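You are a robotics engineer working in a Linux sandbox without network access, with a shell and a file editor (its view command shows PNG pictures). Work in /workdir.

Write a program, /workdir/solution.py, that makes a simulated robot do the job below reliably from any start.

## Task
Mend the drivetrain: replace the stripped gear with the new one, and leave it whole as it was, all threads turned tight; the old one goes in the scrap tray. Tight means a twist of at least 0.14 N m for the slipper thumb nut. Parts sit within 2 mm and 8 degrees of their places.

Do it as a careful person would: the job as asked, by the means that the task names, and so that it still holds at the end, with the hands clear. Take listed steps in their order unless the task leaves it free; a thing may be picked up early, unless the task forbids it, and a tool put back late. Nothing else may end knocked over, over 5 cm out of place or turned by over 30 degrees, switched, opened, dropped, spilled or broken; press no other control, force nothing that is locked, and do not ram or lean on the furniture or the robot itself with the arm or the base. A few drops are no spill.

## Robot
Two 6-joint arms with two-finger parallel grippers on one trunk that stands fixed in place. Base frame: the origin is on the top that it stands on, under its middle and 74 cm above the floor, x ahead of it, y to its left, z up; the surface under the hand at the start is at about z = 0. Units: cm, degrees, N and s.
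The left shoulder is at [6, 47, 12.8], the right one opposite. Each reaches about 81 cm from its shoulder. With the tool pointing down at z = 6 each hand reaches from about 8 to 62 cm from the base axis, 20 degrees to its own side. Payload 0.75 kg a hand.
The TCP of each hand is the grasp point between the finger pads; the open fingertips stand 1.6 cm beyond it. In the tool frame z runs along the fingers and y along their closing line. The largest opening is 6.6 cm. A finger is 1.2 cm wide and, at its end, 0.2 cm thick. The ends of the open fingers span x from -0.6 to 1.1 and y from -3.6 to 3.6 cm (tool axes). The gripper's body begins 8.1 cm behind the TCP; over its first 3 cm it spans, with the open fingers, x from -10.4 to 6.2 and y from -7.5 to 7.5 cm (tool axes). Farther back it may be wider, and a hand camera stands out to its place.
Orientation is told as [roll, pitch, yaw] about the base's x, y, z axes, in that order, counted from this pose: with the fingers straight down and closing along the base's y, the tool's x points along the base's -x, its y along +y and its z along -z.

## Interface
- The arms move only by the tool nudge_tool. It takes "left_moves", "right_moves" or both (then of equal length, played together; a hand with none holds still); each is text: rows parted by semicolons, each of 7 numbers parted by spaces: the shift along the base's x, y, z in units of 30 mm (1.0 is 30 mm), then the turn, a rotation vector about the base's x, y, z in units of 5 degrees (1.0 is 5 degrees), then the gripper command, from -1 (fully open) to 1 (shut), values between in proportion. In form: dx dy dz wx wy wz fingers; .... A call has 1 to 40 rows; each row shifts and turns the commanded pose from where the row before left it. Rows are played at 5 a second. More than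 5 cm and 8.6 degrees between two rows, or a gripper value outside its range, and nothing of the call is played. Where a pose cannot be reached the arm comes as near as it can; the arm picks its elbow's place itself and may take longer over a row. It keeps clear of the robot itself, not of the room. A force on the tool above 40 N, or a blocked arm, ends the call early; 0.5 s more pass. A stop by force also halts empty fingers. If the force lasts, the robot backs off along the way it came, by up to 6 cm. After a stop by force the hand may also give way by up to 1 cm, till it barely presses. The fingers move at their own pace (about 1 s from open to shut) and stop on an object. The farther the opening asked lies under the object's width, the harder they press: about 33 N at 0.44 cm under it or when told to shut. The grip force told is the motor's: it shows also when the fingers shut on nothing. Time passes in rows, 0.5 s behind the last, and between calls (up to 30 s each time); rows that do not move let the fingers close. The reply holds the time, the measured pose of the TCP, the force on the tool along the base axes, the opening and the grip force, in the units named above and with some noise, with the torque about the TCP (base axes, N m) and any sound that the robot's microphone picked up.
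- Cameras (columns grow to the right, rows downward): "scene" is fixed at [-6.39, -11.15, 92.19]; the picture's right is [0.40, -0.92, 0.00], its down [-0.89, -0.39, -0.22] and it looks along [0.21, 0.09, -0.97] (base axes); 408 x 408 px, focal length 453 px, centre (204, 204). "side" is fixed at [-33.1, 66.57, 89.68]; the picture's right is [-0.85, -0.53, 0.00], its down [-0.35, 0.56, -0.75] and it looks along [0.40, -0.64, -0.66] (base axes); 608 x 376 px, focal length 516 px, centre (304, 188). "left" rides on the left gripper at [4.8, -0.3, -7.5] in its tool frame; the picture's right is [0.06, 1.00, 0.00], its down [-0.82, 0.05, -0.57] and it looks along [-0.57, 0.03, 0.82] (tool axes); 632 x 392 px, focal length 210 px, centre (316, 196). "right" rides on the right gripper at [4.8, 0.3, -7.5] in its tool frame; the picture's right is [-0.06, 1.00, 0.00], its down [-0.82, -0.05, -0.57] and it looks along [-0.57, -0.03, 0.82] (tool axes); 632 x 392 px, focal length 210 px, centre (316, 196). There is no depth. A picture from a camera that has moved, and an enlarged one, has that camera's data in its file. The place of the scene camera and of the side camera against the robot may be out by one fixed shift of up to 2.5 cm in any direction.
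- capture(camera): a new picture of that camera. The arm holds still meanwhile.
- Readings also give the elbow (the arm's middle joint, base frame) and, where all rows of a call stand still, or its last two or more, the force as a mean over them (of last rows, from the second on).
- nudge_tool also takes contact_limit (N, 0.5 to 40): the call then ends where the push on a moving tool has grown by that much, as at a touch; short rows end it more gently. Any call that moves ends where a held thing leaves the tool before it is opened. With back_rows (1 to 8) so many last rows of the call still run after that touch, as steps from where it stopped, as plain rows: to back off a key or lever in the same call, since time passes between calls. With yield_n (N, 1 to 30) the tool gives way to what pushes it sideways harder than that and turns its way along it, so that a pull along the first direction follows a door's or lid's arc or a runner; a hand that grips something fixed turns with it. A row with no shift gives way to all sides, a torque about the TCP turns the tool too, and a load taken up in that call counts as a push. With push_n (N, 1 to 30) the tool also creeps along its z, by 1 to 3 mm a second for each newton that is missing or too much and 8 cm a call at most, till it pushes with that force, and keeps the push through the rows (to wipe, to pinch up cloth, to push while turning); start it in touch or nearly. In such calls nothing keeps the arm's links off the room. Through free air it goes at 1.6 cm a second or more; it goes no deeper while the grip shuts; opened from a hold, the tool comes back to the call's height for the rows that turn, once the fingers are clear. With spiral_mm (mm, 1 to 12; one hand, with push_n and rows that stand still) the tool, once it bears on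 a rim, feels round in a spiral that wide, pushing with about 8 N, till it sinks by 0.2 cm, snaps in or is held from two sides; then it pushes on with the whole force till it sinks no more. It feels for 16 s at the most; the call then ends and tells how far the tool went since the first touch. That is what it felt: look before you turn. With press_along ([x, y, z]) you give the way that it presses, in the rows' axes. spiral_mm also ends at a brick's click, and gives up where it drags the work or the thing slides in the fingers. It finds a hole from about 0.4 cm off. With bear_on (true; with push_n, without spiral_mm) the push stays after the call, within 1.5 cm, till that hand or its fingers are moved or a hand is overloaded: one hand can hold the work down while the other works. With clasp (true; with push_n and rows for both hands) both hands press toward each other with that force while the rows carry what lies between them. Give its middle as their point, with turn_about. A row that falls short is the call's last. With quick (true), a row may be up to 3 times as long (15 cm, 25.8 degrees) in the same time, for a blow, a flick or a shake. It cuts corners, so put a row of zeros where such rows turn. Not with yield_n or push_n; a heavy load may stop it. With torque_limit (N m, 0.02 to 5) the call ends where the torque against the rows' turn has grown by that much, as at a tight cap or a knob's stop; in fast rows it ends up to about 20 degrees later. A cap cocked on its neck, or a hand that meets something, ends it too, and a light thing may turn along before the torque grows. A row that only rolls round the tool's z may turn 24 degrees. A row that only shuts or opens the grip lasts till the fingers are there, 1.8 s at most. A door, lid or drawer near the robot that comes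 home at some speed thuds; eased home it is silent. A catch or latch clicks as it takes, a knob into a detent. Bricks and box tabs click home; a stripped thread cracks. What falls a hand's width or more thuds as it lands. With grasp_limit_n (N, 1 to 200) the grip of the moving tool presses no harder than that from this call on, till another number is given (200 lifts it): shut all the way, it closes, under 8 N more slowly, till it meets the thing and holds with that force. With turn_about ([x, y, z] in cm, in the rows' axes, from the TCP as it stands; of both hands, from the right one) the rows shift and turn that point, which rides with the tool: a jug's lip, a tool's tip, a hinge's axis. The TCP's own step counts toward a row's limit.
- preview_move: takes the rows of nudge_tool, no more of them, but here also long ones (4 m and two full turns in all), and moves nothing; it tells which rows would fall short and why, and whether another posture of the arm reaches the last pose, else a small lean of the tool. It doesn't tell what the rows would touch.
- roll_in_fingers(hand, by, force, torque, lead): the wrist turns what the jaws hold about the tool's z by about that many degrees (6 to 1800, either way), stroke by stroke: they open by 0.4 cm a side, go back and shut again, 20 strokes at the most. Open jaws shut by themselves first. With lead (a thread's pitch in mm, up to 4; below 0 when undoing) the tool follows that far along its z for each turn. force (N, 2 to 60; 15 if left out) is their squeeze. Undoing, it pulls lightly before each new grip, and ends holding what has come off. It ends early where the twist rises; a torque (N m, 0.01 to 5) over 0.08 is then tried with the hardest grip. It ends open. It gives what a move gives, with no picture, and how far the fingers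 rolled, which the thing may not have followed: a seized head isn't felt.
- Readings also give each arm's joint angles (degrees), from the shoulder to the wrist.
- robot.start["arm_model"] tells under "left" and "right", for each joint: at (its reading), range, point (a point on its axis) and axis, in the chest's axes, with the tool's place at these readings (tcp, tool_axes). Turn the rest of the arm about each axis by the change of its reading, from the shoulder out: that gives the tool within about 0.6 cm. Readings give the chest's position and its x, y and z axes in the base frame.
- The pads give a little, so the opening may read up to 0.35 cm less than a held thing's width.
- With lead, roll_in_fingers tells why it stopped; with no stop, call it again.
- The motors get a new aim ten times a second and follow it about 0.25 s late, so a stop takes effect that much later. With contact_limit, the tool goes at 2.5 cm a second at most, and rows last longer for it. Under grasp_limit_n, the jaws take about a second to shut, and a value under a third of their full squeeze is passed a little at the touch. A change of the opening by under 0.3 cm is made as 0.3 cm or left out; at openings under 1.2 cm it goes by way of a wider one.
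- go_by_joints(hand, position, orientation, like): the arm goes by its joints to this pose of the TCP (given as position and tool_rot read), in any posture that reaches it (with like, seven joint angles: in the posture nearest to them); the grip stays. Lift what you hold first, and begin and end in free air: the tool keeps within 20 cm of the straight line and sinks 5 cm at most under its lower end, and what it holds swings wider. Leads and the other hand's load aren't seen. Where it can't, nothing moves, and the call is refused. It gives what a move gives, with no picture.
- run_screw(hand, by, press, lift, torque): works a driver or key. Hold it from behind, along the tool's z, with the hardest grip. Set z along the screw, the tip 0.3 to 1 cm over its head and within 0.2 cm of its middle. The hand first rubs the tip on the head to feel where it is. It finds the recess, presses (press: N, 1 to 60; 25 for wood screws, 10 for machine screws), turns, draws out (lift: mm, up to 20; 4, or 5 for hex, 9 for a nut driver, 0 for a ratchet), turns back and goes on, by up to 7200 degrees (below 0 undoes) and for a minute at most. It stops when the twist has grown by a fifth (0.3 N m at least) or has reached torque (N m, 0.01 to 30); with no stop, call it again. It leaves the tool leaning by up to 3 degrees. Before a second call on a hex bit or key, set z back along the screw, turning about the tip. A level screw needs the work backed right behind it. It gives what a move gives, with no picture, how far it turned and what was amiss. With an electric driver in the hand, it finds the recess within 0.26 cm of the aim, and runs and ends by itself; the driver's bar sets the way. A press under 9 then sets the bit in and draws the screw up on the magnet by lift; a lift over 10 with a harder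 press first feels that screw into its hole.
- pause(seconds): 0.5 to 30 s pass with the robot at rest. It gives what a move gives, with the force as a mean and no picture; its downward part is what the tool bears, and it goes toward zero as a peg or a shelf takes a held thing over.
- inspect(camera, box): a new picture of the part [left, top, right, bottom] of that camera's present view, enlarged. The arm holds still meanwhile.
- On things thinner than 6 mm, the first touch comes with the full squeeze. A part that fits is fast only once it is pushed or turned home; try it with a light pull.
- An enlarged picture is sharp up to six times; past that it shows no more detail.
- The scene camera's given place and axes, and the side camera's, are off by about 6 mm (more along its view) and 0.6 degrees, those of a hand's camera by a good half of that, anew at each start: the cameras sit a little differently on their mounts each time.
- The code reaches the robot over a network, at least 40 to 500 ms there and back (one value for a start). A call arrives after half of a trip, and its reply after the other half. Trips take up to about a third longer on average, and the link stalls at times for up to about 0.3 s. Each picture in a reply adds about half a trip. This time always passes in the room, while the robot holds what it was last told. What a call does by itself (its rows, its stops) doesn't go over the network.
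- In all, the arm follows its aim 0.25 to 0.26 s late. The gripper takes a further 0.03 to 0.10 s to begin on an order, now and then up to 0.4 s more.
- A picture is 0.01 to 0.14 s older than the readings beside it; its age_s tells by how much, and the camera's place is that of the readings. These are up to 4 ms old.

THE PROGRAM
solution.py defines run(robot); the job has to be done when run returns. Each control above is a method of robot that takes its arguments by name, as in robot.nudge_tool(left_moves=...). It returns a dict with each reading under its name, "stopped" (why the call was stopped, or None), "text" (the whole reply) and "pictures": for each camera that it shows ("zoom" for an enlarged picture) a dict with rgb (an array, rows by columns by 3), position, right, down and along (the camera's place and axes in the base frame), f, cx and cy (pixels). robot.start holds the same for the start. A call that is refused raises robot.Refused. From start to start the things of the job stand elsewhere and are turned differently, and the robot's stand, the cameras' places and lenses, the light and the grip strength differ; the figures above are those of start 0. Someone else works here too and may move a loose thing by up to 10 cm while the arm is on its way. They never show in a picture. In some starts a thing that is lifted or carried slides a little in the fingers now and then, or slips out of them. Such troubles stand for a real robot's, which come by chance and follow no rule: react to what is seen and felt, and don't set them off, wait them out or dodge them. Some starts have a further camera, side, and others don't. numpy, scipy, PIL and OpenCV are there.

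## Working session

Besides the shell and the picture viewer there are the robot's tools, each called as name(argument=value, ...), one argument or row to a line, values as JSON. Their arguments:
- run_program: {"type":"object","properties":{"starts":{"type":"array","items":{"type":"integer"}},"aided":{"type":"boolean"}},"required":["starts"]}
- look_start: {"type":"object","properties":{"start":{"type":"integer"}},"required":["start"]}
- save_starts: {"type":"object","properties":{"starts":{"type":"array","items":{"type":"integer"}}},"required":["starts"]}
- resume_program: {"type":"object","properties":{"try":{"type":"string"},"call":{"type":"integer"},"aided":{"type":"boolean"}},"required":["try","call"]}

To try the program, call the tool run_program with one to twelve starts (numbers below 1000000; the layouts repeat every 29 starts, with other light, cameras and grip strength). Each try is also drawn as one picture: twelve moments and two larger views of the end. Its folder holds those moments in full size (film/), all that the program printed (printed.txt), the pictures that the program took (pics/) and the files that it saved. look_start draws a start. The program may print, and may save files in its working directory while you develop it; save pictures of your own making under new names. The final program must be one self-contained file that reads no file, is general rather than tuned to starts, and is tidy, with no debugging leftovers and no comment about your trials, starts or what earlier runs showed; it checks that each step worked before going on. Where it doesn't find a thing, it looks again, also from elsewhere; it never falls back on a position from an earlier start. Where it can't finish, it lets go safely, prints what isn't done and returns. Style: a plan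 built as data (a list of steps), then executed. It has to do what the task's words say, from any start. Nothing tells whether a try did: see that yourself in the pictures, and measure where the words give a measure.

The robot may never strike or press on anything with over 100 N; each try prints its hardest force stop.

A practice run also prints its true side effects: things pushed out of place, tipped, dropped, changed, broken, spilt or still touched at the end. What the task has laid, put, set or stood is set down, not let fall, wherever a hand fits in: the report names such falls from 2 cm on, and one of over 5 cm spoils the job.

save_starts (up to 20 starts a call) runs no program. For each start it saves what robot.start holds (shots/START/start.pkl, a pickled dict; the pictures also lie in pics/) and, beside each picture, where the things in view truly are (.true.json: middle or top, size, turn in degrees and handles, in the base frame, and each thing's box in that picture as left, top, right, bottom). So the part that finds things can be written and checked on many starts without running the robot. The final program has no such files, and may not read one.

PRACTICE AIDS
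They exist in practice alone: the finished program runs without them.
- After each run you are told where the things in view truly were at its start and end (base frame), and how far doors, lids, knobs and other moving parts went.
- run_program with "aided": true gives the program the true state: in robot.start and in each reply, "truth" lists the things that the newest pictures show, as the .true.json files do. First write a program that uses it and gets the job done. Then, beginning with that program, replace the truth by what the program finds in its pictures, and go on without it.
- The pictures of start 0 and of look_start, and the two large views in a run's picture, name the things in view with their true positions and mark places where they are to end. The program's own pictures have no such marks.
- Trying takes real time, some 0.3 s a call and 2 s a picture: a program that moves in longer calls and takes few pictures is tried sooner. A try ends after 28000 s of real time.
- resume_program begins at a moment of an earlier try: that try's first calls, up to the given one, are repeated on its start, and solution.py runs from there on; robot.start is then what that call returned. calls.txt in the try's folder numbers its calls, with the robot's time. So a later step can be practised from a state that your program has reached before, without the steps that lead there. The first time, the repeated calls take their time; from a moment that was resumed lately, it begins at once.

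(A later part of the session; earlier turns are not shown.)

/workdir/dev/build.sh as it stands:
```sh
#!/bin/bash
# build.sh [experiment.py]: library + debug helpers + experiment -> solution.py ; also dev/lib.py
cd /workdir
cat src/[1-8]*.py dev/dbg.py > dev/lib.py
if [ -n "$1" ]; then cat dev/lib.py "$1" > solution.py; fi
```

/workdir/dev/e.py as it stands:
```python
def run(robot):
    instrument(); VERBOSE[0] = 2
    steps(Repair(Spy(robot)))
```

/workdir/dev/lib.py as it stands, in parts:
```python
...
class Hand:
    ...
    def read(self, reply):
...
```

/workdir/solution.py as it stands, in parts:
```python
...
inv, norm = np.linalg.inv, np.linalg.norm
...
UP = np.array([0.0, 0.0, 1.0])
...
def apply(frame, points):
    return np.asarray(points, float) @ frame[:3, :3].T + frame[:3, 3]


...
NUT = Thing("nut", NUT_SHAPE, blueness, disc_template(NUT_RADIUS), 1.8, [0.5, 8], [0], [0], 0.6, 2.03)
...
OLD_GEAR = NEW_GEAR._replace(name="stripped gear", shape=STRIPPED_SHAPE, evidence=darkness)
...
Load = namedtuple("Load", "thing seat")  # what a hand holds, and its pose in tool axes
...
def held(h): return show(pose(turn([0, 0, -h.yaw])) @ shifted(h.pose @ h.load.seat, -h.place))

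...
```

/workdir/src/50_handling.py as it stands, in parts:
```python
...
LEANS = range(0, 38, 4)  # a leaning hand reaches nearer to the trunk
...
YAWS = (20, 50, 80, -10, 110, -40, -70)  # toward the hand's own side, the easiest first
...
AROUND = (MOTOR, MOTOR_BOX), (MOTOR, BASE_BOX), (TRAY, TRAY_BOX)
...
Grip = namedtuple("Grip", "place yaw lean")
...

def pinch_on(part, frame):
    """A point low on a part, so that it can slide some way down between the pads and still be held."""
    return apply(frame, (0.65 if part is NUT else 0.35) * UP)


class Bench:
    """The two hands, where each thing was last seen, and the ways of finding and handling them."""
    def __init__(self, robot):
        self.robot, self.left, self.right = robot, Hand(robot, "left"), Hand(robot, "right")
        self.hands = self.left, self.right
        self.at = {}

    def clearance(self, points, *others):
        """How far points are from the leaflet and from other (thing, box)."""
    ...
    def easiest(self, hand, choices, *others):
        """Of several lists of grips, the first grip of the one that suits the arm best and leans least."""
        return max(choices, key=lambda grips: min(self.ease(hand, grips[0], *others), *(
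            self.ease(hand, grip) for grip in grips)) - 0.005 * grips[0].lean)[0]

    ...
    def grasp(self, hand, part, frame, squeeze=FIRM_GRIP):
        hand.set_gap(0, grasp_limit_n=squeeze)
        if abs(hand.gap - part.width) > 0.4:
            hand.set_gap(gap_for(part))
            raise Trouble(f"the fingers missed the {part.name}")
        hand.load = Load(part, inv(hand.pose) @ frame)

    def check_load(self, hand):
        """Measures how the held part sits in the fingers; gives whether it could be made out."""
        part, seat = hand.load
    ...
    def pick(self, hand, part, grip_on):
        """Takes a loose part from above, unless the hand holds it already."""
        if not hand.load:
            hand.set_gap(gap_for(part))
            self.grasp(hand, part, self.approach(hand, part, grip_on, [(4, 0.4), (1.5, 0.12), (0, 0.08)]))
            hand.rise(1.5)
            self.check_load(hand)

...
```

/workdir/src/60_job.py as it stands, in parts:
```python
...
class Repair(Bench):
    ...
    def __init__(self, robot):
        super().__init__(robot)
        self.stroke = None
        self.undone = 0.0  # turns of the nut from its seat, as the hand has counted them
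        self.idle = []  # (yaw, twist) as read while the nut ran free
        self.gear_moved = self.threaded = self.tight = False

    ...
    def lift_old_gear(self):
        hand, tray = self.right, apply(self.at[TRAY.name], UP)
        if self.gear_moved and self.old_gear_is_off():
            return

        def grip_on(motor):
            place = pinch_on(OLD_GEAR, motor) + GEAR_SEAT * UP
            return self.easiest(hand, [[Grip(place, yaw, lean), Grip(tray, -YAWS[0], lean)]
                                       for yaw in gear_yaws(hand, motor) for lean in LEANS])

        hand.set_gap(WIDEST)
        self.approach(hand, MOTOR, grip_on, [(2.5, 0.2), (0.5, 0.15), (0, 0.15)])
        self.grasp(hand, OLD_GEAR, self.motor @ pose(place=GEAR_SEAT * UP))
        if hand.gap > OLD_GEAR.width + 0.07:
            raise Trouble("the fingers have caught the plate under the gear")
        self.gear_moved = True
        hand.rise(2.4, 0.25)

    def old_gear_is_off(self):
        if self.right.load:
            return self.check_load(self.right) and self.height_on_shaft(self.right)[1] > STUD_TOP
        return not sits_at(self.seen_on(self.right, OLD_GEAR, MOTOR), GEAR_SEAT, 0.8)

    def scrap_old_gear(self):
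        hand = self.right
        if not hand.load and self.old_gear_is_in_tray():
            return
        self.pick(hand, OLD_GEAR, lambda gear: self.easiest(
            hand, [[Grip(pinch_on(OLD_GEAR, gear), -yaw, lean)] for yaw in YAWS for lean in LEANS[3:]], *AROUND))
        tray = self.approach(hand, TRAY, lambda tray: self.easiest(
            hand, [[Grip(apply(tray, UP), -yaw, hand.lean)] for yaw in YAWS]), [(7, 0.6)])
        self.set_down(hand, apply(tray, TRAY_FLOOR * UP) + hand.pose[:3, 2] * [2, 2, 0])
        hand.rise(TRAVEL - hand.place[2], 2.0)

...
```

```bash
cd /workdir && diff -r keep/src_d src; cat dev/dbg.py; ls runs | tail -8; ls shots | head -3; ls shots/$(ls shots | head -1)/pics; python3 -c "
import json,glob
f=sorted(glob.glob('shots/*/pics/*scene*.true.json'))[0]
print(open(f).read()[:3500])"
```

```text
diff -r keep/src_d/50_handling.py src/50_handling.py
9c9
< SQUEEZE = 20  # N
---
> FIRM_GRIP = 30  # N
21c21,22
<     return apply(frame, (0.85 if part is NUT else 0.55) * UP)
---
>     """A point low on a part, so that it can slide some way down between the pads and still be held."""
>     return apply(frame, (0.65 if part is NUT else 0.35) * UP)
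135c136
<                 if norm(self.at[thing.name][:2, 3] - before[:2]) > max(within, 0.7):
---
>                 if norm(self.at[thing.name][:2, 3] - before[:2]) > max(within, 0.7, 0.35 * (height or 0)):
141c142
<     def grasp(self, hand, part, frame, squeeze=SQUEEZE):
---
>     def grasp(self, hand, part, frame, squeeze=FIRM_GRIP):
diff -r keep/src_d/60_job.py src/60_job.py
4c4
< LIGHT_GRIP, FIRM_GRIP = 3, 30  # N; the light one lifts the nut, but slides off before it lifts the motor unit
---
> LIGHT_GRIP, TURNING_GRIP = 3, 20  # N; the light one lifts the nut, but slides off before it lifts the motor unit
106,107c106,107
<         """Lifts the hand with a light grip: a free nut comes along, one on its thread stays behind."""
<         hand = self.right
---
>         """Lifts the hand a little with a light grip: a free nut comes along, one on its thread stays behind."""
>         hand, start = self.right, self.right.place[2]
109,115c109,118
<         clear = hand.place[2] + NUT_HEIGHT + 0.4
<         for height in (2.0, 0.7, 0.7, 0.7):
<             if hand.holding and hand.place[2] < clear:
<                 hand.rise(height, 0.35)
<         if hand.holding and hand.place[2] >= clear:
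<             hand.set_gap(0, grasp_limit_n=SQUEEZE)
<             if hand.holding:
---
>         for _ in range(12):
>             hand.rise(0.4, 0.35)
>             risen = hand.place[2] - start
>             seen = hand.holding and risen > 0.45 and self.check_load(hand) and self.see(hand, MOTOR)
>             over_stud = self.height_on_shaft(hand)[1] - STUD_TOP
>             if not hand.holding or (seen and over_stud < 0.05):
>                 break
>             if (seen and over_stud > 0.25) or risen > NUT_HEIGHT + 0.4:
>                 hand.set_gap(0, grasp_limit_n=FIRM_GRIP)
>                 hand.rise(1.0)
129c132
<             self.grip_fitted_nut("first", FIRM_GRIP if self.undone < 0.5 else SQUEEZE)
---
>             self.grip_fitted_nut("first", FIRM_GRIP if self.undone < 0.5 else TURNING_GRIP)
170c173
<         self.approach(hand, MOTOR, grip_on, [(2.5, 0.2), (0, 0.15)])
---
>         self.approach(hand, MOTOR, grip_on, [(2.5, 0.2), (0.5, 0.15), (0, 0.15)])
171a175,176
>         if hand.gap > OLD_GEAR.width + 0.07:
>             raise Trouble("the fingers have caught the plate under the gear")
273c278
<                 self.grip_fitted_nut("last", SQUEEZE)
---
>                 self.grip_fitted_nut("last", TURNING_GRIP)
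295c300
<             self.grip_fitted_nut("last", FIRM_GRIP if near else SQUEEZE)
---
>             self.grip_fitted_nut("last", FIRM_GRIP if near else TURNING_GRIP)
import pickle, sys, time, traceback
np.set_printoptions(suppress=True, linewidth=200, precision=3)
_N = [0]; CALLS = [0]; VERBOSE = [1]; LAST = {}
def truth(reply, name):
    return next((t for t in reply.get('truth', []) if t['name'] == name), None)
def keep(view, tag, **extra):
    _N[0] += 1
    d = dict(rgb=view.rgb.astype(np.uint8), f=view.f, cx=view.centre[0], cy=view.centre[1], camera=view.camera, blockers=view.blockers, **extra)
    pickle.dump(d, open('v%03d_%s.pkl' % (_N[0], tag), 'wb'))
    cv2.imwrite('v%03d_%s.jpg' % (_N[0], tag), d['rgb'][..., ::-1])
    return view
def unkeep(path):
    d = pickle.load(open(path, 'rb')); v = View(d, d['camera'], d['blockers']); v.extra = d; return v
def overlay(view, shape, frame, k=1.5, im=None):
    im = cv2.resize(view.rgb.astype(np.uint8), None, fx=k, fy=k, interpolation=cv2.INTER_CUBIC) if im is None else im
    m = match_outline(view, shape, frame, 3.0)
    if m:
        pts, edges, nor, met = m; uv = view.project(apply(frame, pts)); e = ((uv - edges) * nor).sum(1)
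        for u, o, r in zip(uv, met, e):
            cv2.circle(im, tuple(np.clip(u * k, -9999, 9999).astype(int).tolist()), 1, (0, 255, 0) if o and abs(r) < 1.2 else (255, 255, 0) if o else (255, 0, 255), -1)
    return im
def show(f): return '%s lean %s yaw %.1f' % (f[:3, 3].round(2), (-turn_vector(levelling(f))[:2]).round(1), yaw_of(f))
NAMES = ['motor unit', 'slipper thumb nut', 'stripped gear', 'new gear']
SHOWN = {}
def truths(names=NAMES):
    out = []
    for n in names:
        t = truth(LAST, n)
        if t:
            s = '%s%s y%.0f t%s' % (n[:3], t['centre'], t['yaw'], t['tilt'])
            if SHOWN.get(n) != s: out.append(s)
            SHOWN[n] = s
    return ' '.join(out)
class Spy:
    def __init__(self, robot): self._r, self.start, self.Refused = robot, robot.start, robot.Refused
    def __getattr__(self, name):
        def call(**k):
            r = getattr(self._r, name)(**k); CALLS[0] += 1; LAST.update(r)
            if r.get('stopped') or r.get('sound') or 'out of reach' in r.get('text', '') or 'sound' in r.get('text', ''):
                print('  !! c%d' % CALLS[0], r.get('stopped'), r.get('sound'), [l[:200] for l in r['text'].split('\n') if 'reach' in l or 'sound' in l])
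            return r
        return call
def stamp(): return 'c%d t%.0f' % (CALLS[0], LAST.get('time_s', 0))
def brief(h, tag=''):
    r = h.reply
    print(stamp(), tag, h.side[0], h.place, 'yaw %.1f lean %.1f J1 %.1f' % (h.yaw, h.lean, h.joints[0]), 'F', np.round(r[h.side + '_ft_force']), 'Mz', r[h.side + '_moment'][2], 'gap', h.gap, truths())
def wrap(cls, name, after):
    old = getattr(cls, name)
    def new(self, *a, **k):
        c0 = CALLS[0]; out = old(self, *a, **k); after(self, a, k, out, CALLS[0] - c0); return out
    setattr(cls, name, new)
def instrument():
    global refine, detect
    wrap(Hand, 'look', lambda h, a, k, v, n: keep(v, h.side[0] + ('z' if a else 'w'), tool=h.pose, truth=LAST.get('truth'), gap=h.gap))
    wrap(Hand, 'go', lambda h, a, k, ok, n: (n and VERBOSE[0]) and print('   go', h.side[0], a[0][:3, 3].round(1), 'in', a[1] if len(a) > 1 else 1, 'n', n, '' if ok else 'FAILED', h.error_to(a[0]).round(2)))
    wrap(Hand, 'set_gap', lambda h, a, k, o, n: VERBOSE[0] > 1 and brief(h, 'gap'))
    wrap(Bench, 'see', lambda b, a, k, o, n: print('  see v%03d' % _N[0], a[0].side[0], a[1].name, ('WIDE ' if n > 1 else '') + (show(b.at[a[1].name]) + ' share %.2f %d' % LAST['fit'][1:] if o else 'NONE'), 'tilt', turn_vector(a[0].tilt)[:2].round(1)))
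    wrap(Bench, 'check_load', lambda b, a, k, o, n: print('  load v%03d' % _N[0] if o else '  LOAD NOT SEEN v%03d' % _N[0], a[0].load.thing.name, held(a[0]), 'share %.2f %d' % LAST['fit'][1:], 'gap', a[0].gap, truths()))
    wrap(Bench, 'grasp', lambda b, a, k, o, n: print('  grasp', a[1].name, held(a[0]), 'gap', a[0].gap))
    wrap(Hand, 'sink', lambda h, a, k, o, n: brief(h, 'sank %s in %d' % (o, n)))
    wrap(Hand, 'rise', lambda h, a, k, o, n: VERBOSE[0] and brief(h, 'rise %.2f' % a[0]))
    wrap(Hand, 'advance', lambda h, a, k, o, n: VERBOSE[0] > 1 and sys._getframe(2).f_code.co_name == 'sink' and brief(h, 'step %.2f' % a[0][2]))
    wrap(Hand, 'twist', lambda h, a, k, o, n: VERBOSE[0] and brief(h, 'twist %.0f' % a[0]))
    wrap(Repair, 'nut_comes_away', lambda b, a, k, o, n: print('  COMES AWAY', o, 'undone %.2f' % b.undone))
    wrap(Repair, 'plan_stroke', lambda b, a, k, o, n: print('  stroke', tuple(o)))
    wrap(Bench, 'easiest', lambda b, a, k, o, n: sys._getframe(2).f_code.co_name == 'grip_on' and print('  grip', o.place.round(1), round(o.yaw), round(o.lean), 'ease %.2f' % b.ease(a[0], o, *a[2:])))
    wrap(Bench, 'seen_on', lambda b, a, k, o, n: print('  SEEN', a[1].name, 'on', a[2].name, o))
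    def turned(b, a, k, o, n):
        f = sys._getframe(2)
        if f.f_code.co_name == 'tighten_nut' and f.f_locals['usual'] is not None:
            L = f.f_locals; e = b.right.reply['right_moment'][2] - np.polyval(L['usual'], a[0])
            if L['near'] or e > 0.08 or L['strain'] > 0: print('T %.2f %.0f %.2f %.2f' % (b.undone, a[0], e, L['strain']), b.right.gap)
    wrap(Repair, 'turn_nut', turned)
    old_refine, old_detect = refine, detect
    def refine(*a, **k):
        f = old_refine(*a, **k)
        if f: LAST['fit'] = f
        return f
    def detect(*a, **k):
        f = old_detect(*a, **k)
        if f: LAST['fit'] = f
        return f
def save(job, tag):
    d = {k: v for k, v in job.__dict__.items() if k not in ('left', 'right', 'robot', 'hands')}
    d['stroke'] = job.stroke and tuple(job.stroke)
    for h in (job.left, job.right):
        d[h.side] = {k: v for k, v in h.__dict__.items() if k not in ('robot', 'load')}
        d[h.side]['load'] = h.load and (h.load.thing.name, h.load.seat)
    pickle.dump(dict(job=d, calls=CALLS[0], n=_N[0]), open(tag + '.state', 'wb')); print('=====', tag, stamp(), truths())
def load(robot, path):
    d = pickle.load(open(path, 'rb')); CALLS[0] = d['calls']; job = Repair.__new__(Repair); spy = Spy(robot)
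    for k, v in d['job'].items():
        if k in ('left', 'right'):
            h = Hand.__new__(Hand); h.__dict__.update(v); h.robot = spy
            if h.load: h.load = Load({t.name: t for t in (NUT, NEW_GEAR, OLD_GEAR)}[h.load[0]], h.load[1])
            v = h
        setattr(job, k, Stroke(*v) if k == 'stroke' and v else v)
    job.robot = spy; job.hands = job.left, job.right
    return job
def held(h): return show(pose(turn([0, 0, -h.yaw])) @ shifted(h.pose @ h.load.seat, -h.place))

def steps(job, first=0, last=99):
    try:
        for step in PLAN[first:last]:
            if not carry_out(job, step):
                print('GAVE UP', step.aim); save(job, 'trouble'); attempt(job, Repair.empty_hands); attempt(job, Repair.clear_hands); break
            save(job, step.action.__name__)
            if step.action.__name__ == 'survey': print('LEAFLET', show(job.at['leaflet']) if 'leaflet' in job.at else None)
    except Exception: traceback.print_exc(file=sys.stdout)
    print(' ' * 2600)
def cut(s): return s
def resume(robot, path, call):
    job = load(robot, path); CALLS[0] = call; LAST.update(robot.start)
    for h in (job.left, job.right): h.read(robot.start)
    return job
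054_start6003
055_start6003
056_start3010
056_start4009
056_start5001
056_start5006
056_start6002
056_start6003
0
1
10
000_left.json
000_left.png
000_left.true.json
000_right.json
000_right.png
000_right.true.json
000_scene.json
000_scene.png
000_scene.true.json
000_side.json
000_side.png
000_side.true.json
{"time_s": 0.0, "things": [{"name": "motor unit", "centre": [19.8, -2.2, 4.5], "size": [15.0, 10.0, 9.0], "yaw": -69.0, "tilt": 0, "foot_top_z": [0.0, 9.1], "box": [174, 143, 248, 194]}, {"name": "new gear", "centre": [18.2, 19.0, 1.9], "size": [5.0, 5.0, 1.0], "yaw": -96.0, "tilt": 0, "foot_top_z": [1.4, 2.4], "box": [103, 122, 128, 147]}, {"name": "slipper thumb nut", "centre": [19.3, -0.7, 9.2], "size": [2.2, 2.2, 1.4], "yaw": -69.0, "tilt": 0, "foot_top_z": [8.5, 9.9], "box": [198, 148, 209, 161]}, {"name": "stripped gear", "centre": [19.3, -0.7, 8.0], "size": [5.0, 5.0, 1.0], "yaw": -69.0, "tilt": 0, "foot_top_z": [7.5, 8.5], "box": [191, 144, 217, 170]}, {"name": "scrap", "top": [16.3, -24.1, 0.4], "size": [12.4, 11.4], "yaw": -67.0}, {"name": "leaflet", "centre": [43.0, 0.1, 13.3], "size": [42.0, 19.3, 26.5], "yaw": -78.0, "tilt": 0, "foot_top_z": [0.0, 26.5], "box": [141, 0, 384, 131]}, {"name": "spares board", "centre": [15.7, 19.2, 1.0], "size": [15.0, 17.0, 1.9], "yaw": -96.0, "tilt": 0, "foot_top_z": [0.0, 1.9], "box": [59, 99, 162, 198]}, {"name": "scrap tray", "centre": [16.3, -24.1, 1.4], "size": [13.0, 12.0, 2.8], "yaw": -67.0, "tilt": 0, "foot_top_z": [0.0, 2.8], "box": [271, 194, 340, 256]}, {"name": "orange phase lead", "centre": [40.4, -45.9, 1.0], "corners": [[34.6, -44.0, 0.9], [34.7, -47.1, 0.9], [47.4, -48.1, 1.3], [47.4, -43.7, 1.3]], "top_z": 1.3}, {"name": "orange bullet plug", "centre": [49.6, -43.7, 1.3], "size": [1.2, 1.2, 4.7], "yaw": -90.0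, "tilt": 90, "foot_top_z": [0.7, 1.9]}, {"name": "second lead board", "centre": [42.8, -45.9, 0.4], "size": [11.0, 23.0, 0.7], "yaw": -90.0, "tilt": 0, "foot_top_z": [0.0, 0.7], "box": [403, 178, 408, 195]}, {"name": "orange bullet plug", "centre": [49.6, -48.1, 1.3], "size": [1.2, 1.2, 4.7], "yaw": -90.0, "tilt": 90, "foot_top_z": [0.7, 1.9]}, {"name": "blue phase lead", "centre": [40.4, 41.7, 1.0], "corners": [[34.8, 43.4, 0.9], [35.3, 39.8, 0.9], [47.4, 39.5, 1.3], [47.4, 43.9, 1.3]], "top_z": 1.3, "box": [51, 0, 89, 37]}, {"name": "blue bullet plug", "centre": [49.5, 39.5, 1.3], "size": [1.2, 1.2, 4.7], "yaw": -90.0, "tilt": 90, "foot_top_z": [0.7, 1.9]}, {"name": "blue bullet plug", "centre": [49.5, 43.9, 1.3], "size": [1.2, 1.2, 4.7], "yaw": -90.0, "tilt": 90, "foot_top_z": [0.7, 1.9]}, {"name": "first lead board", "centre": [42.8, 46.2, 0.4], "size": [18.0, 23.0, 0.7], "yaw": -90.0, "tilt": 0, "foot_top_z": [0.0, 0.7], "box": [0, 0, 102, 56]}]}
```

```bash
cd /workdir && python3 - <<'E'
import re
p='src/50_handling.py'; s=open(p).read()
s=s.replace('''def pinch_on(part, frame):
    """A point low on a part, so that it can slide some way down between the pads and still be held."""
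    return apply(frame, (0.65 if part is NUT else 0.35) * UP)


''','')
s=s.replace('''        self.at = {}

''','''        self.at, self.handled = {}, set()

    def pinch_on(self, part, frame):
        """A point so low on a part that it may slide down the pads; lowest on a gear still raised on its pin."""
        return apply(frame, (0.78 if part is NUT else 0.55 if part.name in self.handled else 0.35) * UP)

''')
s=s.replace('''        hand.load = Load(part, inv(hand.pose) @ frame)

''','''        hand.load = Load(part, inv(hand.pose) @ frame)
        self.handled.add(part.name)

''')
open(p,'w').write(s)
p='src/60_job.py'; s=open(p).read()
s=s.replace('pinch_on(','self.pinch_on(')
s=s.replace('self.gear_moved = self.threaded = self.tight = False','self.threaded = self.tight = False')
s=s.replace('if self.gear_moved and self.old_gear_is_off():','if OLD_GEAR.name in self.handled and self.old_gear_is_off():')
s=s.replace('        self.gear_moved = True\n','')
s=s.replace('''        self.pick(hand, OLD_GEAR, lambda gear: self.easiest(
            hand, [[Grip(self.pinch_on(OLD_GEAR, gear), -yaw, lean)] for yaw in YAWS for lean in LEANS[3:]], *AROUND))''','''        self.pick(hand, OLD_GEAR, lambda gear: self.easiest(hand, [
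            [Grip(self.pinch_on(OLD_GEAR, gear), -yaw, lean)] for yaw in YAWS for lean in LEANS[3:]], *AROUND))''')
open(p,'w').write(s)
E
grep -n "pinch_on\|gear_moved\|handled" src/*.py; awk 'length>120{print FILENAME": "FNR}' src/*.py; dev/build.sh dev/e.py; python3 -m py_compile solution.py && echo ok
```

```text
src/50_handling.py:26:        self.at, self.handled = {}, set()
src/50_handling.py:28:    def pinch_on(self, part, frame):
src/50_handling.py:30:        return apply(frame, (0.78 if part is NUT else 0.55 if part.name in self.handled else 0.35) * UP)
src/50_handling.py:147:        self.handled.add(part.name)
src/60_job.py:150:            hand, [[Grip(self.pinch_on(NUT, nut), -yaw, lean)] for yaw in YAWS], *AROUND))
src/60_job.py:164:        if OLD_GEAR.name in self.handled and self.old_gear_is_off():
src/60_job.py:168:            place = self.pinch_on(OLD_GEAR, motor) + GEAR_SEAT * UP
src/60_job.py:189:            [Grip(self.pinch_on(OLD_GEAR, gear), -yaw, lean)] for yaw in YAWS for lean in LEANS[3:]], *AROUND))
src/60_job.py:231:                [Grip(self.pinch_on(NEW_GEAR, gear), yaw + offset + sixth, lean), Grip(shaft, yaw, lean)]
ok
```

run_program(
  starts=[7000,7001,7002,7003,7004,7005,7006,7007,7008,7009,7010,7011],
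)

```text
start 7000: the program ran to its end; ended at 862 s after 586 calls; force stops 0; side effects: none; picture: runs/057_start7000/film.png
truly, at the start (base frame, cm): motor unit middle [15.3, -3.8, 4.5], turned -105.0 degrees; new gear middle [12.2, 19.0, 1.9], turned -121.0 degrees; slipper thumb nut middle [15.7, -2.3, 9.2], turned -105.0 degrees; stripped gear middle [15.7, -2.3, 8.0], turned -105.0 degrees; scrap top [8.8, -21.9, 0.4], turned -90.0 degrees; leaflet middle [39.6, 0.9, 13.3], turned -94.0 degrees; orange bullet plug middle [44.5, -43.7, 1.3], turned -90.0 degrees; orange phase lead middle [35.3, -45.9, 1.0]; second lead board middle [37.8, -45.9, 0.4], turned -90.0 degrees; orange bullet plug middle [44.5, -48.1, 1.3], turned -90.0 degrees; spares board middle [10.1, 20.3, 1.0], turned -121.0 degrees; scrap tray middle [8.8, -21.9, 1.4], turned -90.0 degrees; blue bullet plug middle [44.5, 39.5, 1.3], turned -90.0 degrees; blue phase lead middle [35.4, 41.7, 1.0]; blue bullet plug middle [44.5, 43.9, 1.3], turned -90.0 degrees; first lead board middle [37.8, 46.2, 0.4], turned -90.0 degrees
truly, at the end (base frame, cm): motor unit middle [15.3, -3.8, 4.5], turned -105.0 degrees; new gear middle [15.8, -2.3, 8.0], turned -106.0 degrees; slipper thumb nut middle [15.7, -2.3, 9.2], turned -63.0 degrees; stripped gear middle [8.2, -21.7, 0.9], turned -61.0 degrees; scrap top [9.0, -21.6, 0.4], turned -90.0 degrees; blue phase lead middle [35.4, 41.7, 1.0]; scrap tray middle [9.0, -21.6, 1.4], turned -90.0 degrees; spares board middle [10.1, 20.3, 1.0], turned -121.0 degrees; orange phase lead middle [35.3, -45.9, 1.0]; second lead board middle [37.8, -45.9, 0.4], turned -90.0 degrees; first lead board middle [37.8, 46.2, 0.4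], turned -90.0 degrees; yellow phase lead middle [35.3, 50.7, 1.0]; blue bullet plug middle [44.5, 39.5, 1.3], turned -90.0 degrees; blue bullet plug middle [44.5, 43.9, 1.3], turned -90.0 degrees; orange bullet plug middle [44.5, -43.7, 1.3], turned -90.0 degrees; orange bullet plug middle [44.5, -48.1, 1.3], turned -90.0 degrees

start 7001: the program ran to its end; ended at 876 s after 522 calls; force stops 0; side effects: none; picture: runs/057_start7001/film.png
truly, at the start (base frame, cm): motor unit middle [20.9, -6.9, 4.5], turned -69.0 degrees; new gear middle [16.8, 18.3, 1.9], turned -87.0 degrees; slipper thumb nut middle [20.3, -5.4, 9.2], turned -69.0 degrees; stripped gear middle [20.3, -5.4, 8.0], turned -69.0 degrees; scrap top [13.6, -26.8, 0.4], turned -59.0 degrees; leaflet middle [40.8, -4.6, 13.3], turned -92.0 degrees; scrap tray middle [13.6, -26.8, 1.4], turned -59.0 degrees; spares board middle [14.3, 18.2, 1.0], turned -87.0 degrees; blue phase lead middle [40.4, 36.7, 1.0]; blue bullet plug middle [49.5, 34.5, 1.3], turned -90.0 degrees; orange phase lead middle [40.4, -50.9, 1.0]; blue bullet plug middle [49.5, 38.9, 1.3], turned -90.0 degrees; first lead board middle [42.8, 41.2, 0.4], turned -90.0 degrees; second lead board middle [42.8, -50.9, 0.4], turned -90.0 degrees; orange bullet plug middle [49.6, -48.7, 1.3], turned -90.0 degrees
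truly, at the end (base frame, cm): motor unit middle [20.9, -6.9, 4.5], turned -69.0 degrees; new gear middle [20.3, -5.3, 8.0], turned -69.0 degrees; slipper thumb nut middle [20.3, -5.4, 9.2], turned -2.0 degrees; stripped gear middle [13.5, -27.3, 0.9], turned 67.0 degrees; scrap top [13.3, -27.0, 0.4], turned -60.0 degrees; scrap tray middle [13.3, -27.0, 1.4], turned -60.0 degrees; spares board middle [14.3, 18.2, 1.0], turned -87.0 degrees; blue phase lead middle [40.4, 36.7, 1.0]; yellow phase lead middle [40.3, 45.7, 1.0]; first lead board middle [42.8, 41.2, 0.4], turned -90.0 degrees; orange phase lead middle [40.4, -50.9, 1.0]; leaflet middle [40.8, -4.6, 13.3], turned -92.0 degrees; second lead board middle [42.8, -50.9, 0.4], turned -90.0 degrees; orange bullet plug middle [49.6, -48.7, 1.3], turned -90.0 degrees; orange bullet plug middle [49.6, -53.1, 1.3], turned -90.0 degrees

start 7002: the program ran to its end; ended at 921 s after 564 calls; force stops 0; side effects: none; picture: runs/057_start7002/film.png
truly, at the start (base frame, cm): motor unit middle [20.3, -1.7, 4.5], turned -83.0 degrees; new gear middle [15.3, 23.1, 1.9], turned -86.0 degrees; slipper thumb nut middle [20.2, -0.1, 9.2], turned -83.0 degrees; stripped gear middle [20.2, -0.1, 8.0], turned -83.0 degrees; scrap top [17.0, -23.7, 0.4], turned -92.0 degrees; leaflet middle [43.6, -1.3, 13.3], turned -80.0 degrees; scrap tray middle [17.0, -23.7, 1.4], turned -92.0 degrees; spares board middle [12.8, 22.9, 1.0], turned -86.0 degrees
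truly, at the end (base frame, cm): motor unit middle [20.3, -1.7, 4.5], turned -83.0 degrees; new gear middle [20.1, -0.1, 8.0], turned -23.0 degrees; slipper thumb nut middle [20.2, -0.1, 9.2], turned -23.0 degrees; stripped gear middle [16.7, -23.9, 0.9], turned -24.0 degrees; scrap top [17.0, -23.7, 0.4], turned -92.0 degrees; scrap tray middle [17.0, -23.7, 1.4], turned -92.0 degrees; spares board middle [12.8, 22.9, 1.0], turned -86.0 degrees; blue phase lead middle [40.4, 41.7, 1.0]; orange phase lead middle [40.4, -45.9, 1.0]; second lead board middle [42.8, -45.9, 0.4], turned -90.0 degrees; first lead board middle [42.8, 46.2, 0.4], turned -90.0 degrees; yellow phase lead middle [40.3, 50.7, 1.0]; orange bullet plug middle [49.6, -43.7, 1.3], turned -90.0 degrees; blue bullet plug middle [49.5, 39.5, 1.3], turned -90.0 degrees; blue bullet plug middle [49.5, 43.9, 1.3], turned -90.0 degrees; yellow bullet plug middle [49.5, 48.5, 1.3], turned -90.0 degrees

start 7003: the program ran to its end; ended at 809 s after 530 calls; force stops 0; side effects: none; picture: runs/057_start7003/film.png
truly, at the start (base frame, cm): motor unit middle [21.6, -1.9, 4.5], turned -77.0 degrees; new gear middle [17.6, 18.8, 1.9], turned -117.0 degrees; slipper thumb nut middle [21.2, -0.3, 9.2], turned -77.0 degrees; stripped gear middle [21.2, -0.3, 8.0], turned -77.0 degrees; scrap top [16.8, -25.1, 0.4], turned -105.0 degrees; leaflet middle [43.7, -4.0, 13.3], turned -96.0 degrees; scrap tray middle [16.8, -25.1, 1.4], turned -105.0 degrees; spares board middle [15.4, 19.9, 1.0], turned -117.0 degrees; orange phase lead middle [40.3, -45.9, 1.0]; second lead board middle [42.8, -45.9, 0.4], turned -90.0 degrees; blue phase lead middle [40.4, 41.7, 1.0]; blue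 bullet plug middle [49.5, 39.5, 1.3], turned -90.0 degrees; orange bullet plug middle [49.5, -48.1, 1.3], turned -90.0 degrees; blue bullet plug middle [49.5, 43.9, 1.3], turned -90.0 degrees; first lead board middle [42.8, 46.2, 0.4], turned -90.0 degrees
truly, at the end (base frame, cm): motor unit middle [21.6, -1.9, 4.5], turned -77.0 degrees; new gear middle [21.2, -0.4, 8.0], turned -77.0 degrees; slipper thumb nut middle [21.2, -0.4, 9.2], turned 7.0 degrees; stripped gear middle [16.5, -25.2, 0.9], turned -21.0 degrees; scrap top [16.6, -25.3, 0.4], turned -105.0 degrees; scrap tray middle [16.6, -25.3, 1.4], turned -105.0 degrees; spares board middle [15.4, 20.0, 1.0], turned -117.0 degrees; blue phase lead middle [40.4, 41.7, 1.0]; orange phase lead middle [40.3, -45.9, 1.0]; second lead board middle [42.8, -45.9, 0.4], turned -90.0 degrees; first lead board middle [42.8, 46.2, 0.4], turned -90.0 degrees; yellow phase lead middle [40.3, 50.7, 1.0]; blue bullet plug middle [49.5, 39.5, 1.3], turned -90.0 degrees; orange bullet plug middle [49.5, -43.7, 1.3], turned -90.0 degrees; blue bullet plug middle [49.5, 43.9, 1.3], turned -90.0 degrees; orange bullet plug middle [49.5, -48.1, 1.3], turned -90.0 degrees

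start 7004: the program ran to its end; ended at 804 s after 598 calls; force stops 0; side effects: none; picture: runs/057_start7004/film.png
truly, at the start (base frame, cm): motor unit middle [11.7, -4.4, 4.5], turned -87.0 degrees; new gear middle [11.0, 16.1, 1.9], turned -79.0 degrees; slipper thumb nut middle [11.6, -2.8, 9.2], turned -87.0 degrees; stripped gear middle [11.6, -2.8, 8.0], turned -87.0 degrees; scrap top [10.8, -25.8, 0.4], turned -118.0 degrees; leaflet middle [36.4, -8.6, 13.3], turned -80.0 degrees; scrap tray middle [10.8, -25.8, 1.4], turned -118.0 degrees; spares board middle [8.5, 15.6, 1.0], turned -79.0 degrees; orange phase lead middle [35.4, -50.9, 1.0]; orange bullet plug middle [44.6, -48.7, 1.3], turned -90.0 degrees; blue bullet plug middle [44.5, 34.5, 1.3], turned -90.0 degrees; second lead board middle [37.8, -50.9, 0.4], turned -90.0 degrees; blue phase lead middle [35.4, 36.7, 1.0]; orange bullet plug middle [44.6, -53.1, 1.3], turned -90.0 degrees; blue bullet plug middle [44.5, 38.9, 1.3], turned -90.0 degrees; first lead board middle [37.8, 41.2, 0.4], turned -90.0 degrees
truly, at the end (base frame, cm): motor unit middle [12.1, -4.8, 4.5], turned -91.0 degrees; new gear middle [12.1, -3.1, 8.0], turned -30.0 degrees; slipper thumb nut middle [12.1, -3.2, 9.2], turned -55.0 degrees; stripped gear middle [9.9, -26.5, 0.9], turned -24.0 degrees; scrap top [10.9, -26.3, 0.4], turned -118.0 degrees; scrap tray middle [10.9, -26.3, 1.4], turned -118.0 degrees; blue phase lead middle [35.4, 36.7, 1.0]; yellow phase lead middle [35.3, 45.7, 1.0]; first lead board middle [37.8, 41.2, 0.4], turned -90.0 degrees; leaflet middle [36.4, -8.6, 13.3], turned -80.0 degrees; spares board middle [8.5, 15.6, 1.0], turned -78.0 degrees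; orange phase lead middle [35.4, -50.9, 1.0]; blue bullet plug middle [44.5, 34.5, 1.3], turned -90.0 degrees; blue bullet plug middle [44.5, 38.9, 1.3], turned -90.0 degrees; second lead board middle [37.8, -50.9, 0.4], turned -90.0 degrees; yellow bullet plug middle [44.5, 43.5, 1.3], turned -90.0 degrees

start 7005: the program ran to its end; ended at 869 s after 667 calls; force stops 0; side effects: none; picture: runs/057_start7005/film.png
truly, at the start (base frame, cm): motor unit middle [22.8, -1.6, 4.5], turned -87.0 degrees; new gear middle [18.1, 22.4, 1.9], turned -105.0 degrees; slipper thumb nut middle [22.7, 0.0, 9.2], turned -87.0 degrees; stripped gear middle [22.7, 0.0, 8.0], turned -87.0 degrees; scrap top [13.0, -23.5, 0.4], turned -84.0 degrees; leaflet middle [42.6, 0.6, 13.3], turned -85.0 degrees; spares board middle [15.7, 23.1, 1.0], turned -105.0 degrees; scrap tray middle [13.0, -23.5, 1.4], turned -84.0 degrees; blue phase lead middle [40.4, 41.7, 1.0]; blue bullet plug middle [49.5, 39.5, 1.3], turned -90.0 degrees; first lead board middle [42.8, 46.2, 0.4], turned -90.0 degrees; orange phase lead middle [40.4, -45.9, 1.0]; orange bullet plug middle [49.6, -43.7, 1.3], turned -90.0 degrees; second lead board middle [42.8, -45.9, 0.4], turned -90.0 degrees; yellow phase lead middle [40.3, 50.7, 1.0]
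truly, at the end (base frame, cm): motor unit middle [22.6, -2.2, 4.5], turned -86.0 degrees; new gear middle [22.5, -0.6, 8.0], turned -79.0 degrees; slipper thumb nut middle [22.5, -0.6, 9.2], turned -70.0 degrees; stripped gear middle [12.7, -23.5, 0.9], turned -26.0 degrees; scrap top [13.0, -23.5, 0.4], turned -84.0 degrees; spares board middle [15.7, 23.1, 1.0], turned -105.0 degrees; scrap tray middle [13.0, -23.5, 1.4], turned -84.0 degrees; blue phase lead middle [40.4, 41.7, 1.0]; orange phase lead middle [40.4, -45.9, 1.0]; second lead board middle [42.8, -45.9, 0.4], turned -90.0 degrees; first lead board middle [42.8, 46.2, 0.4], turned -90.0 degrees; orange bullet plug middle [49.6, -43.7, 1.3], turned -90.0 degrees; blue bullet plug middle [49.5, 39.5, 1.3], turned -90.0 degrees; orange bullet plug middle [49.6, -48.1, 1.3], turned -90.0 degrees; leaflet middle [42.6, 0.6, 13.3], turned -85.0 degrees

start 7006: the program ran to its end; ended at 865 s after 646 calls; force stops 0; side effects: none; picture: runs/057_start7006/film.png
truly, at the start (base frame, cm): motor unit middle [18.0, 0.8, 4.5], turned -89.0 degrees; new gear middle [17.3, 23.0, 1.9], turned -72.0 degrees; slipper thumb nut middle [18.0, 2.4, 9.2], turned -89.0 degrees; stripped gear middle [18.0, 2.4, 8.0], turned -89.0 degrees; scrap top [15.8, -19.8, 0.4], turned -94.0 degrees; leaflet middle [39.7, -2.0, 13.3], turned -84.0 degrees; scrap tray middle [15.8, -19.8, 1.4], turned -94.0 degrees; blue phase lead middle [40.4, 41.7, 1.0]; spares board middle [14.9, 22.2, 1.0], turned -72.0 degrees; blue bullet plug middle [49.5, 43.9, 1.3], turned -90.0 degrees; first lead board middle [42.8, 46.2, 0.4], turned -90.0 degrees; yellow phase lead middle [40.3, 50.7, 1.0]; orange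 phase lead middle [40.3, -45.9, 1.0]; orange bullet plug middle [49.5, -43.7, 1.3], turned -90.0 degrees; second lead board middle [42.8, -45.9, 0.4], turned -90.0 degrees; orange bullet plug middle [49.5, -48.1, 1.3], turned -90.0 degrees
truly, at the end (base frame, cm): motor unit middle [18.0, 0.8, 4.5], turned -89.0 degrees; new gear middle [18.0, 2.4, 8.0], turned -29.0 degrees; slipper thumb nut middle [18.0, 2.4, 9.2], turned -89.0 degrees; stripped gear middle [15.1, -19.2, 0.9], turned -55.0 degrees; scrap top [15.8, -19.6, 0.4], turned -94.0 degrees; spares board middle [14.8, 22.3, 1.0], turned -71.0 degrees; scrap tray middle [15.8, -19.6, 1.4], turned -94.0 degrees; blue phase lead middle [40.4, 41.7, 1.0]; orange phase lead middle [40.3, -45.9, 1.0]; second lead board middle [42.8, -45.9, 0.4], turned -90.0 degrees; first lead board middle [42.8, 46.2, 0.4], turned -90.0 degrees; yellow phase lead middle [40.3, 50.7, 1.0]; blue bullet plug middle [49.5, 39.5, 1.3], turned -90.0 degrees; orange bullet plug middle [49.5, -43.7, 1.3], turned -90.0 degrees; blue bullet plug middle [49.5, 43.9, 1.3], turned -90.0 degrees; orange bullet plug middle [49.5, -48.1, 1.3], turned -90.0 degrees

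start 7007: the program ran to its end; ended at 746 s after 506 calls; force stops 0; side effects: none; picture: runs/057_start7007/film.png
truly, at the start (base frame, cm): motor unit middle [18.2, -1.2, 4.5], turned -117.0 degrees; new gear middle [17.7, 23.0, 1.9], turned -84.0 degrees; slipper thumb nut middle [19.0, 0.2, 9.2], turned -117.0 degrees; stripped gear middle [19.0, 0.2, 8.0], turned -117.0 degrees; scrap top [17.0, -24.7, 0.4], turned -75.0 degrees; leaflet middle [41.7, -0.9, 13.3], turned -88.0 degrees; spares board middle [15.2, 22.7, 1.0], turned -84.0 degrees; scrap tray middle [17.0, -24.7, 1.4], turned -75.0 degrees; blue phase lead middle [40.4, 41.7, 1.0]; first lead board middle [42.8, 46.2, 0.4], turned -90.0 degrees; yellow phase lead middle [40.3, 50.7, 1.0]; orange phase lead middle [40.3, -45.9, 1.0]; orange bullet plug middle [49.5, -43.7, 1.3], turned -90.0 degrees; second lead board middle [42.8, -45.9, 0.4], turned -90.0 degrees
truly, at the end (base frame, cm): motor unit middle [18.2, -1.2, 4.5], turned -117.0 degrees; new gear middle [19.0, 0.2, 8.0], turned -57.0 degrees; slipper thumb nut middle [19.0, 0.2, 9.2], turned -34.0 degrees; stripped gear middle [16.8, -25.0, 0.9], turned 165.0 degrees; scrap top [16.9, -25.0, 0.4], turned -75.0 degrees; scrap tray middle [16.9, -25.0, 1.4], turned -75.0 degrees; spares board middle [15.2, 22.7, 1.0], turned -84.0 degrees; blue phase lead middle [40.4, 41.7, 1.0]; orange phase lead middle [40.3, -45.9, 1.0]; first lead board middle [42.8, 46.2, 0.4], turned -90.0 degrees; second lead board middle [42.8, -45.9, 0.4], turned -90.0 degrees; blue bullet plug middle [49.5, 39.5, 1.3], turned -90.0 degrees; orange bullet plug middle [49.5, -43.7, 1.3], turned -90.0 degrees; orange bullet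 plug middle [49.5, -48.1, 1.3], turned -90.0 degrees; leaflet middle [41.7, -0.9, 13.3], turned -88.0 degrees

start 7008: the program ran to its end; ended at 942 s after 589 calls; force stops 0; side effects: none; picture: runs/057_start7008/film.png
truly, at the start (base frame, cm): motor unit middle [20.4, 1.1, 4.5], turned -77.0 degrees; new gear middle [17.3, 22.4, 1.9], turned -107.0 degrees; slipper thumb nut middle [20.0, 2.6, 9.2], turned -77.0 degrees; stripped gear middle [20.0, 2.6, 8.0], turned -77.0 degrees; scrap top [14.9, -20.1, 0.4], turned -92.0 degrees; leaflet middle [44.3, -2.8, 13.3], turned -82.0 degrees; spares board middle [14.9, 23.1, 1.0], turned -107.0 degrees; scrap tray middle [14.9, -20.1, 1.4], turned -92.0 degrees; blue phase lead middle [40.4, 41.7, 1.0]; blue bullet plug middle [49.5, 39.5, 1.3], turned -90.0 degrees; first lead board middle [42.8, 46.2, 0.4], turned -90.0 degrees; yellow phase lead middle [40.3, 50.7, 1.0]; orange phase lead middle [40.3, -45.9, 1.0]; orange bullet plug middle [49.5, -43.7, 1.3], turned -90.0 degrees; second lead board middle [42.8, -45.9, 0.4], turned -90.0 degrees
truly, at the end (base frame, cm): motor unit middle [20.3, 1.0, 4.5], turned -77.0 degrees; new gear middle [20.0, 2.6, 8.0], turned -77.0 degrees; slipper thumb nut middle [20.0, 2.6, 9.2], turned -105.0 degrees; stripped gear middle [14.6, -20.2, 0.9], turned -45.0 degrees; scrap top [14.9, -20.0, 0.4], turned -92.0 degrees; spares board middle [14.8, 23.1, 1.0], turned -106.0 degrees; scrap tray middle [14.9, -20.0, 1.4], turned -92.0 degrees; blue phase lead middle [40.4, 41.7, 1.0]; orange phase lead middle [40.3, -45.9, 1.0]; second lead board middle [42.8, -45.9, 0.4], turned -90.0 degrees; first lead board middle [42.8, 46.2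, 0.4], turned -90.0 degrees; yellow phase lead middle [40.3, 50.7, 1.0]; blue bullet plug middle [49.5, 39.5, 1.3], turned -90.0 degrees; orange bullet plug middle [49.5, -43.7, 1.3], turned -90.0 degrees; blue bullet plug middle [49.5, 43.9, 1.3], turned -90.0 degrees; orange bullet plug middle [49.5, -48.1, 1.3], turned -90.0 degrees

start 7009: the program ran to its end; ended at 800 s after 521 calls; force stops 0; side effects: none; picture: runs/057_start7009/film.png
truly, at the start (base frame, cm): motor unit middle [16.8, -1.9, 4.5], turned -102.0 degrees; new gear middle [18.0, 19.6, 1.9], turned -89.0 degrees; slipper thumb nut middle [17.2, -0.3, 9.2], turned -102.0 degrees; stripped gear middle [17.2, -0.3, 8.0], turned -102.0 degrees; scrap top [16.0, -23.9, 0.4], turned -95.0 degrees; leaflet middle [40.1, -1.3, 13.3], turned -88.0 degrees; spares board middle [15.5, 19.5, 1.0], turned -89.0 degrees; scrap tray middle [16.0, -23.9, 1.4], turned -95.0 degrees; blue phase lead middle [40.4, 41.7, 1.0]; blue bullet plug middle [49.5, 39.5, 1.3], turned -90.0 degrees; orange phase lead middle [40.3, -45.9, 1.0]; second lead board middle [42.8, -45.9, 0.4], turned -90.0 degrees; orange bullet plug middle [49.5, -43.7, 1.3], turned -90.0 degrees; blue bullet plug middle [49.5, 43.9, 1.3], turned -90.0 degrees; first lead board middle [42.8, 46.2, 0.4], turned -90.0 degrees
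truly, at the end (base frame, cm): motor unit middle [16.8, -1.9, 4.5], turned -102.0 degrees; new gear middle [17.1, -0.4, 8.0], turned -41.0 degrees; slipper thumb nut middle [17.2, -0.3, 9.2], turned -69.0 degrees; stripped gear middle [15.7, -24.0, 0.9], turned -51.0 degrees; scrap top [16.1, -23.4, 0.4], turned -95.0 degrees; scrap tray middle [16.1, -23.4, 1.4], turned -95.0 degrees; spares board middle [15.4, 19.6, 1.0], turned -88.0 degrees; blue phase lead middle [40.4, 41.7, 1.0]; orange phase lead middle [40.3, -45.9, 1.0]; first lead board middle [42.8, 46.2, 0.4], turned -90.0 degrees; second lead board middle [42.8, -45.9, 0.4], turned -90.0 degrees; yellow phase lead middle [40.3, 50.7, 1.0]; blue bullet plug middle [49.5, 39.5, 1.3], turned -90.0 degrees; blue bullet plug middle [49.5, 43.9, 1.3], turned -90.0 degrees; orange bullet plug middle [49.5, -43.7, 1.3], turned -90.0 degrees; leaflet middle [40.1, -1.3, 13.3], turned -88.0 degrees

start 7010: the program ran to its end; ended at 861 s after 606 calls; force stops 0; side effects: none; picture: runs/057_start7010/film.png
truly, at the start (base frame, cm): motor unit middle [14.2, -1.4, 4.5], turned -69.0 degrees; new gear middle [13.2, 22.5, 1.9], turned -108.0 degrees; slipper thumb nut middle [13.7, 0.1, 9.2], turned -69.0 degrees; stripped gear middle [13.7, 0.1, 8.0], turned -69.0 degrees; scrap top [9.8, -25.2, 0.4], turned -87.0 degrees; leaflet middle [37.4, -4.8, 13.3], turned -90.0 degrees; scrap tray middle [9.8, -25.2, 1.4], turned -87.0 degrees; spares board middle [10.8, 23.3, 1.0], turned -108.0 degrees; orange phase lead middle [35.3, -45.9, 1.0]; orange bullet plug middle [44.5, -43.7, 1.3], turned -90.0 degrees; blue bullet plug middle [44.5, 39.5, 1.3], turned -90.0 degrees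; second lead board middle [37.8, -45.9, 0.4], turned -90.0 degrees; blue phase lead middle [35.4, 41.7, 1.0]; orange bullet plug middle [44.5, -48.1, 1.3], turned -90.0 degrees; blue bullet plug middle [44.5, 43.9, 1.3], turned -90.0 degrees; first lead board middle [37.8, 46.2, 0.4], turned -90.0 degrees
truly, at the end (base frame, cm): motor unit middle [14.2, -1.4, 4.5], turned -69.0 degrees; new gear middle [13.6, 0.1, 8.0], turned -69.0 degrees; slipper thumb nut middle [13.6, 0.1, 9.2], turned -20.0 degrees; stripped gear middle [9.1, -25.3, 0.9], turned -30.0 degrees; scrap top [9.7, -24.8, 0.4], turned -87.0 degrees; scrap tray middle [9.7, -24.8, 1.4], turned -87.0 degrees; spares board middle [10.8, 23.3, 1.0], turned -108.0 degrees; blue phase lead middle [35.4, 41.7, 1.0]; orange phase lead middle [35.3, -45.9, 1.0]; second lead board middle [37.8, -45.9, 0.4], turned -90.0 degrees; first lead board middle [37.8, 46.2, 0.4], turned -90.0 degrees; yellow phase lead middle [35.3, 50.7, 1.0]; blue bullet plug middle [44.5, 39.5, 1.3], turned -90.0 degrees; orange bullet plug middle [44.5, -43.7, 1.3], turned -90.0 degrees; blue bullet plug middle [44.5, 43.9, 1.3], turned -90.0 degrees; leaflet middle [37.4, -4.8, 13.3], turned -90.0 degrees

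start 7011: the program ran to its end; ended at 804 s after 580 calls; force stops 0; side effects: none; picture: runs/057_start7011/film.png
truly, at the start (base frame, cm): motor unit middle [18.1, -2.5, 4.5], turned -134.0 degrees; new gear middle [16.9, 19.2, 1.9], turned -104.0 degrees; slipper thumb nut middle [19.3, -1.4, 9.2], turned -134.0 degrees; stripped gear middle [19.3, -1.4, 8.0], turned -134.0 degrees; scrap top [16.2, -26.4, 0.4], turned -67.0 degrees; leaflet middle [39.9, -2.8, 13.3], turned -91.0 degrees; scrap tray middle [16.2, -26.4, 1.4], turned -67.0 degrees; spares board middle [14.5, 19.8, 1.0], turned -104.0 degrees; orange phase lead middle [40.4, -45.9, 1.0]; blue phase lead middle [40.4, 41.7, 1.0]; second lead board middle [42.8, -45.9, 0.4], turned -90.0 degrees; blue bullet plug middle [49.5, 39.5, 1.3], turned -90.0 degrees; blue bullet plug middle [49.5, 43.9, 1.3], turned -90.0 degrees; first lead board middle [42.8, 46.2, 0.4], turned -90.0 degrees
truly, at the end (base frame, cm): motor unit middle [18.5, -2.6, 4.5], turned -132.0 degrees; new gear middle [19.5, -1.4, 8.0], turned -132.0 degrees; slipper thumb nut middle [19.6, -1.4, 9.2], turned -67.0 degrees; stripped gear middle [16.0, -26.8, 0.9], turned 165.0 degrees; scrap top [16.1, -26.8, 0.4], turned -66.0 degrees; scrap tray middle [16.1, -26.8, 1.4], turned -66.0 degrees; spares board middle [14.5, 19.8, 1.0], turned -104.0 degrees; blue phase lead middle [40.4, 41.7, 1.0]; orange phase lead middle [40.4, -45.9, 1.0]; second lead board middle [42.8, -45.9, 0.4], turned -90.0 degrees; first lead board middle [42.8, 46.2, 0.4], turned -90.0 degrees; yellow phase lead middle [40.3, 50.7, 1.0]; blue bullet plug middle [49.5, 39.5, 1.3], turned -90.0 degrees; orange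 bullet plug middle [49.6, -43.7, 1.3], turned -90.0 degrees; leaflet middle [39.9, -2.8, 13.3], turned -91.0 degrees; blue bullet plug middle [49.5, 43.9, 1.3], turned -90.0 degrees
```

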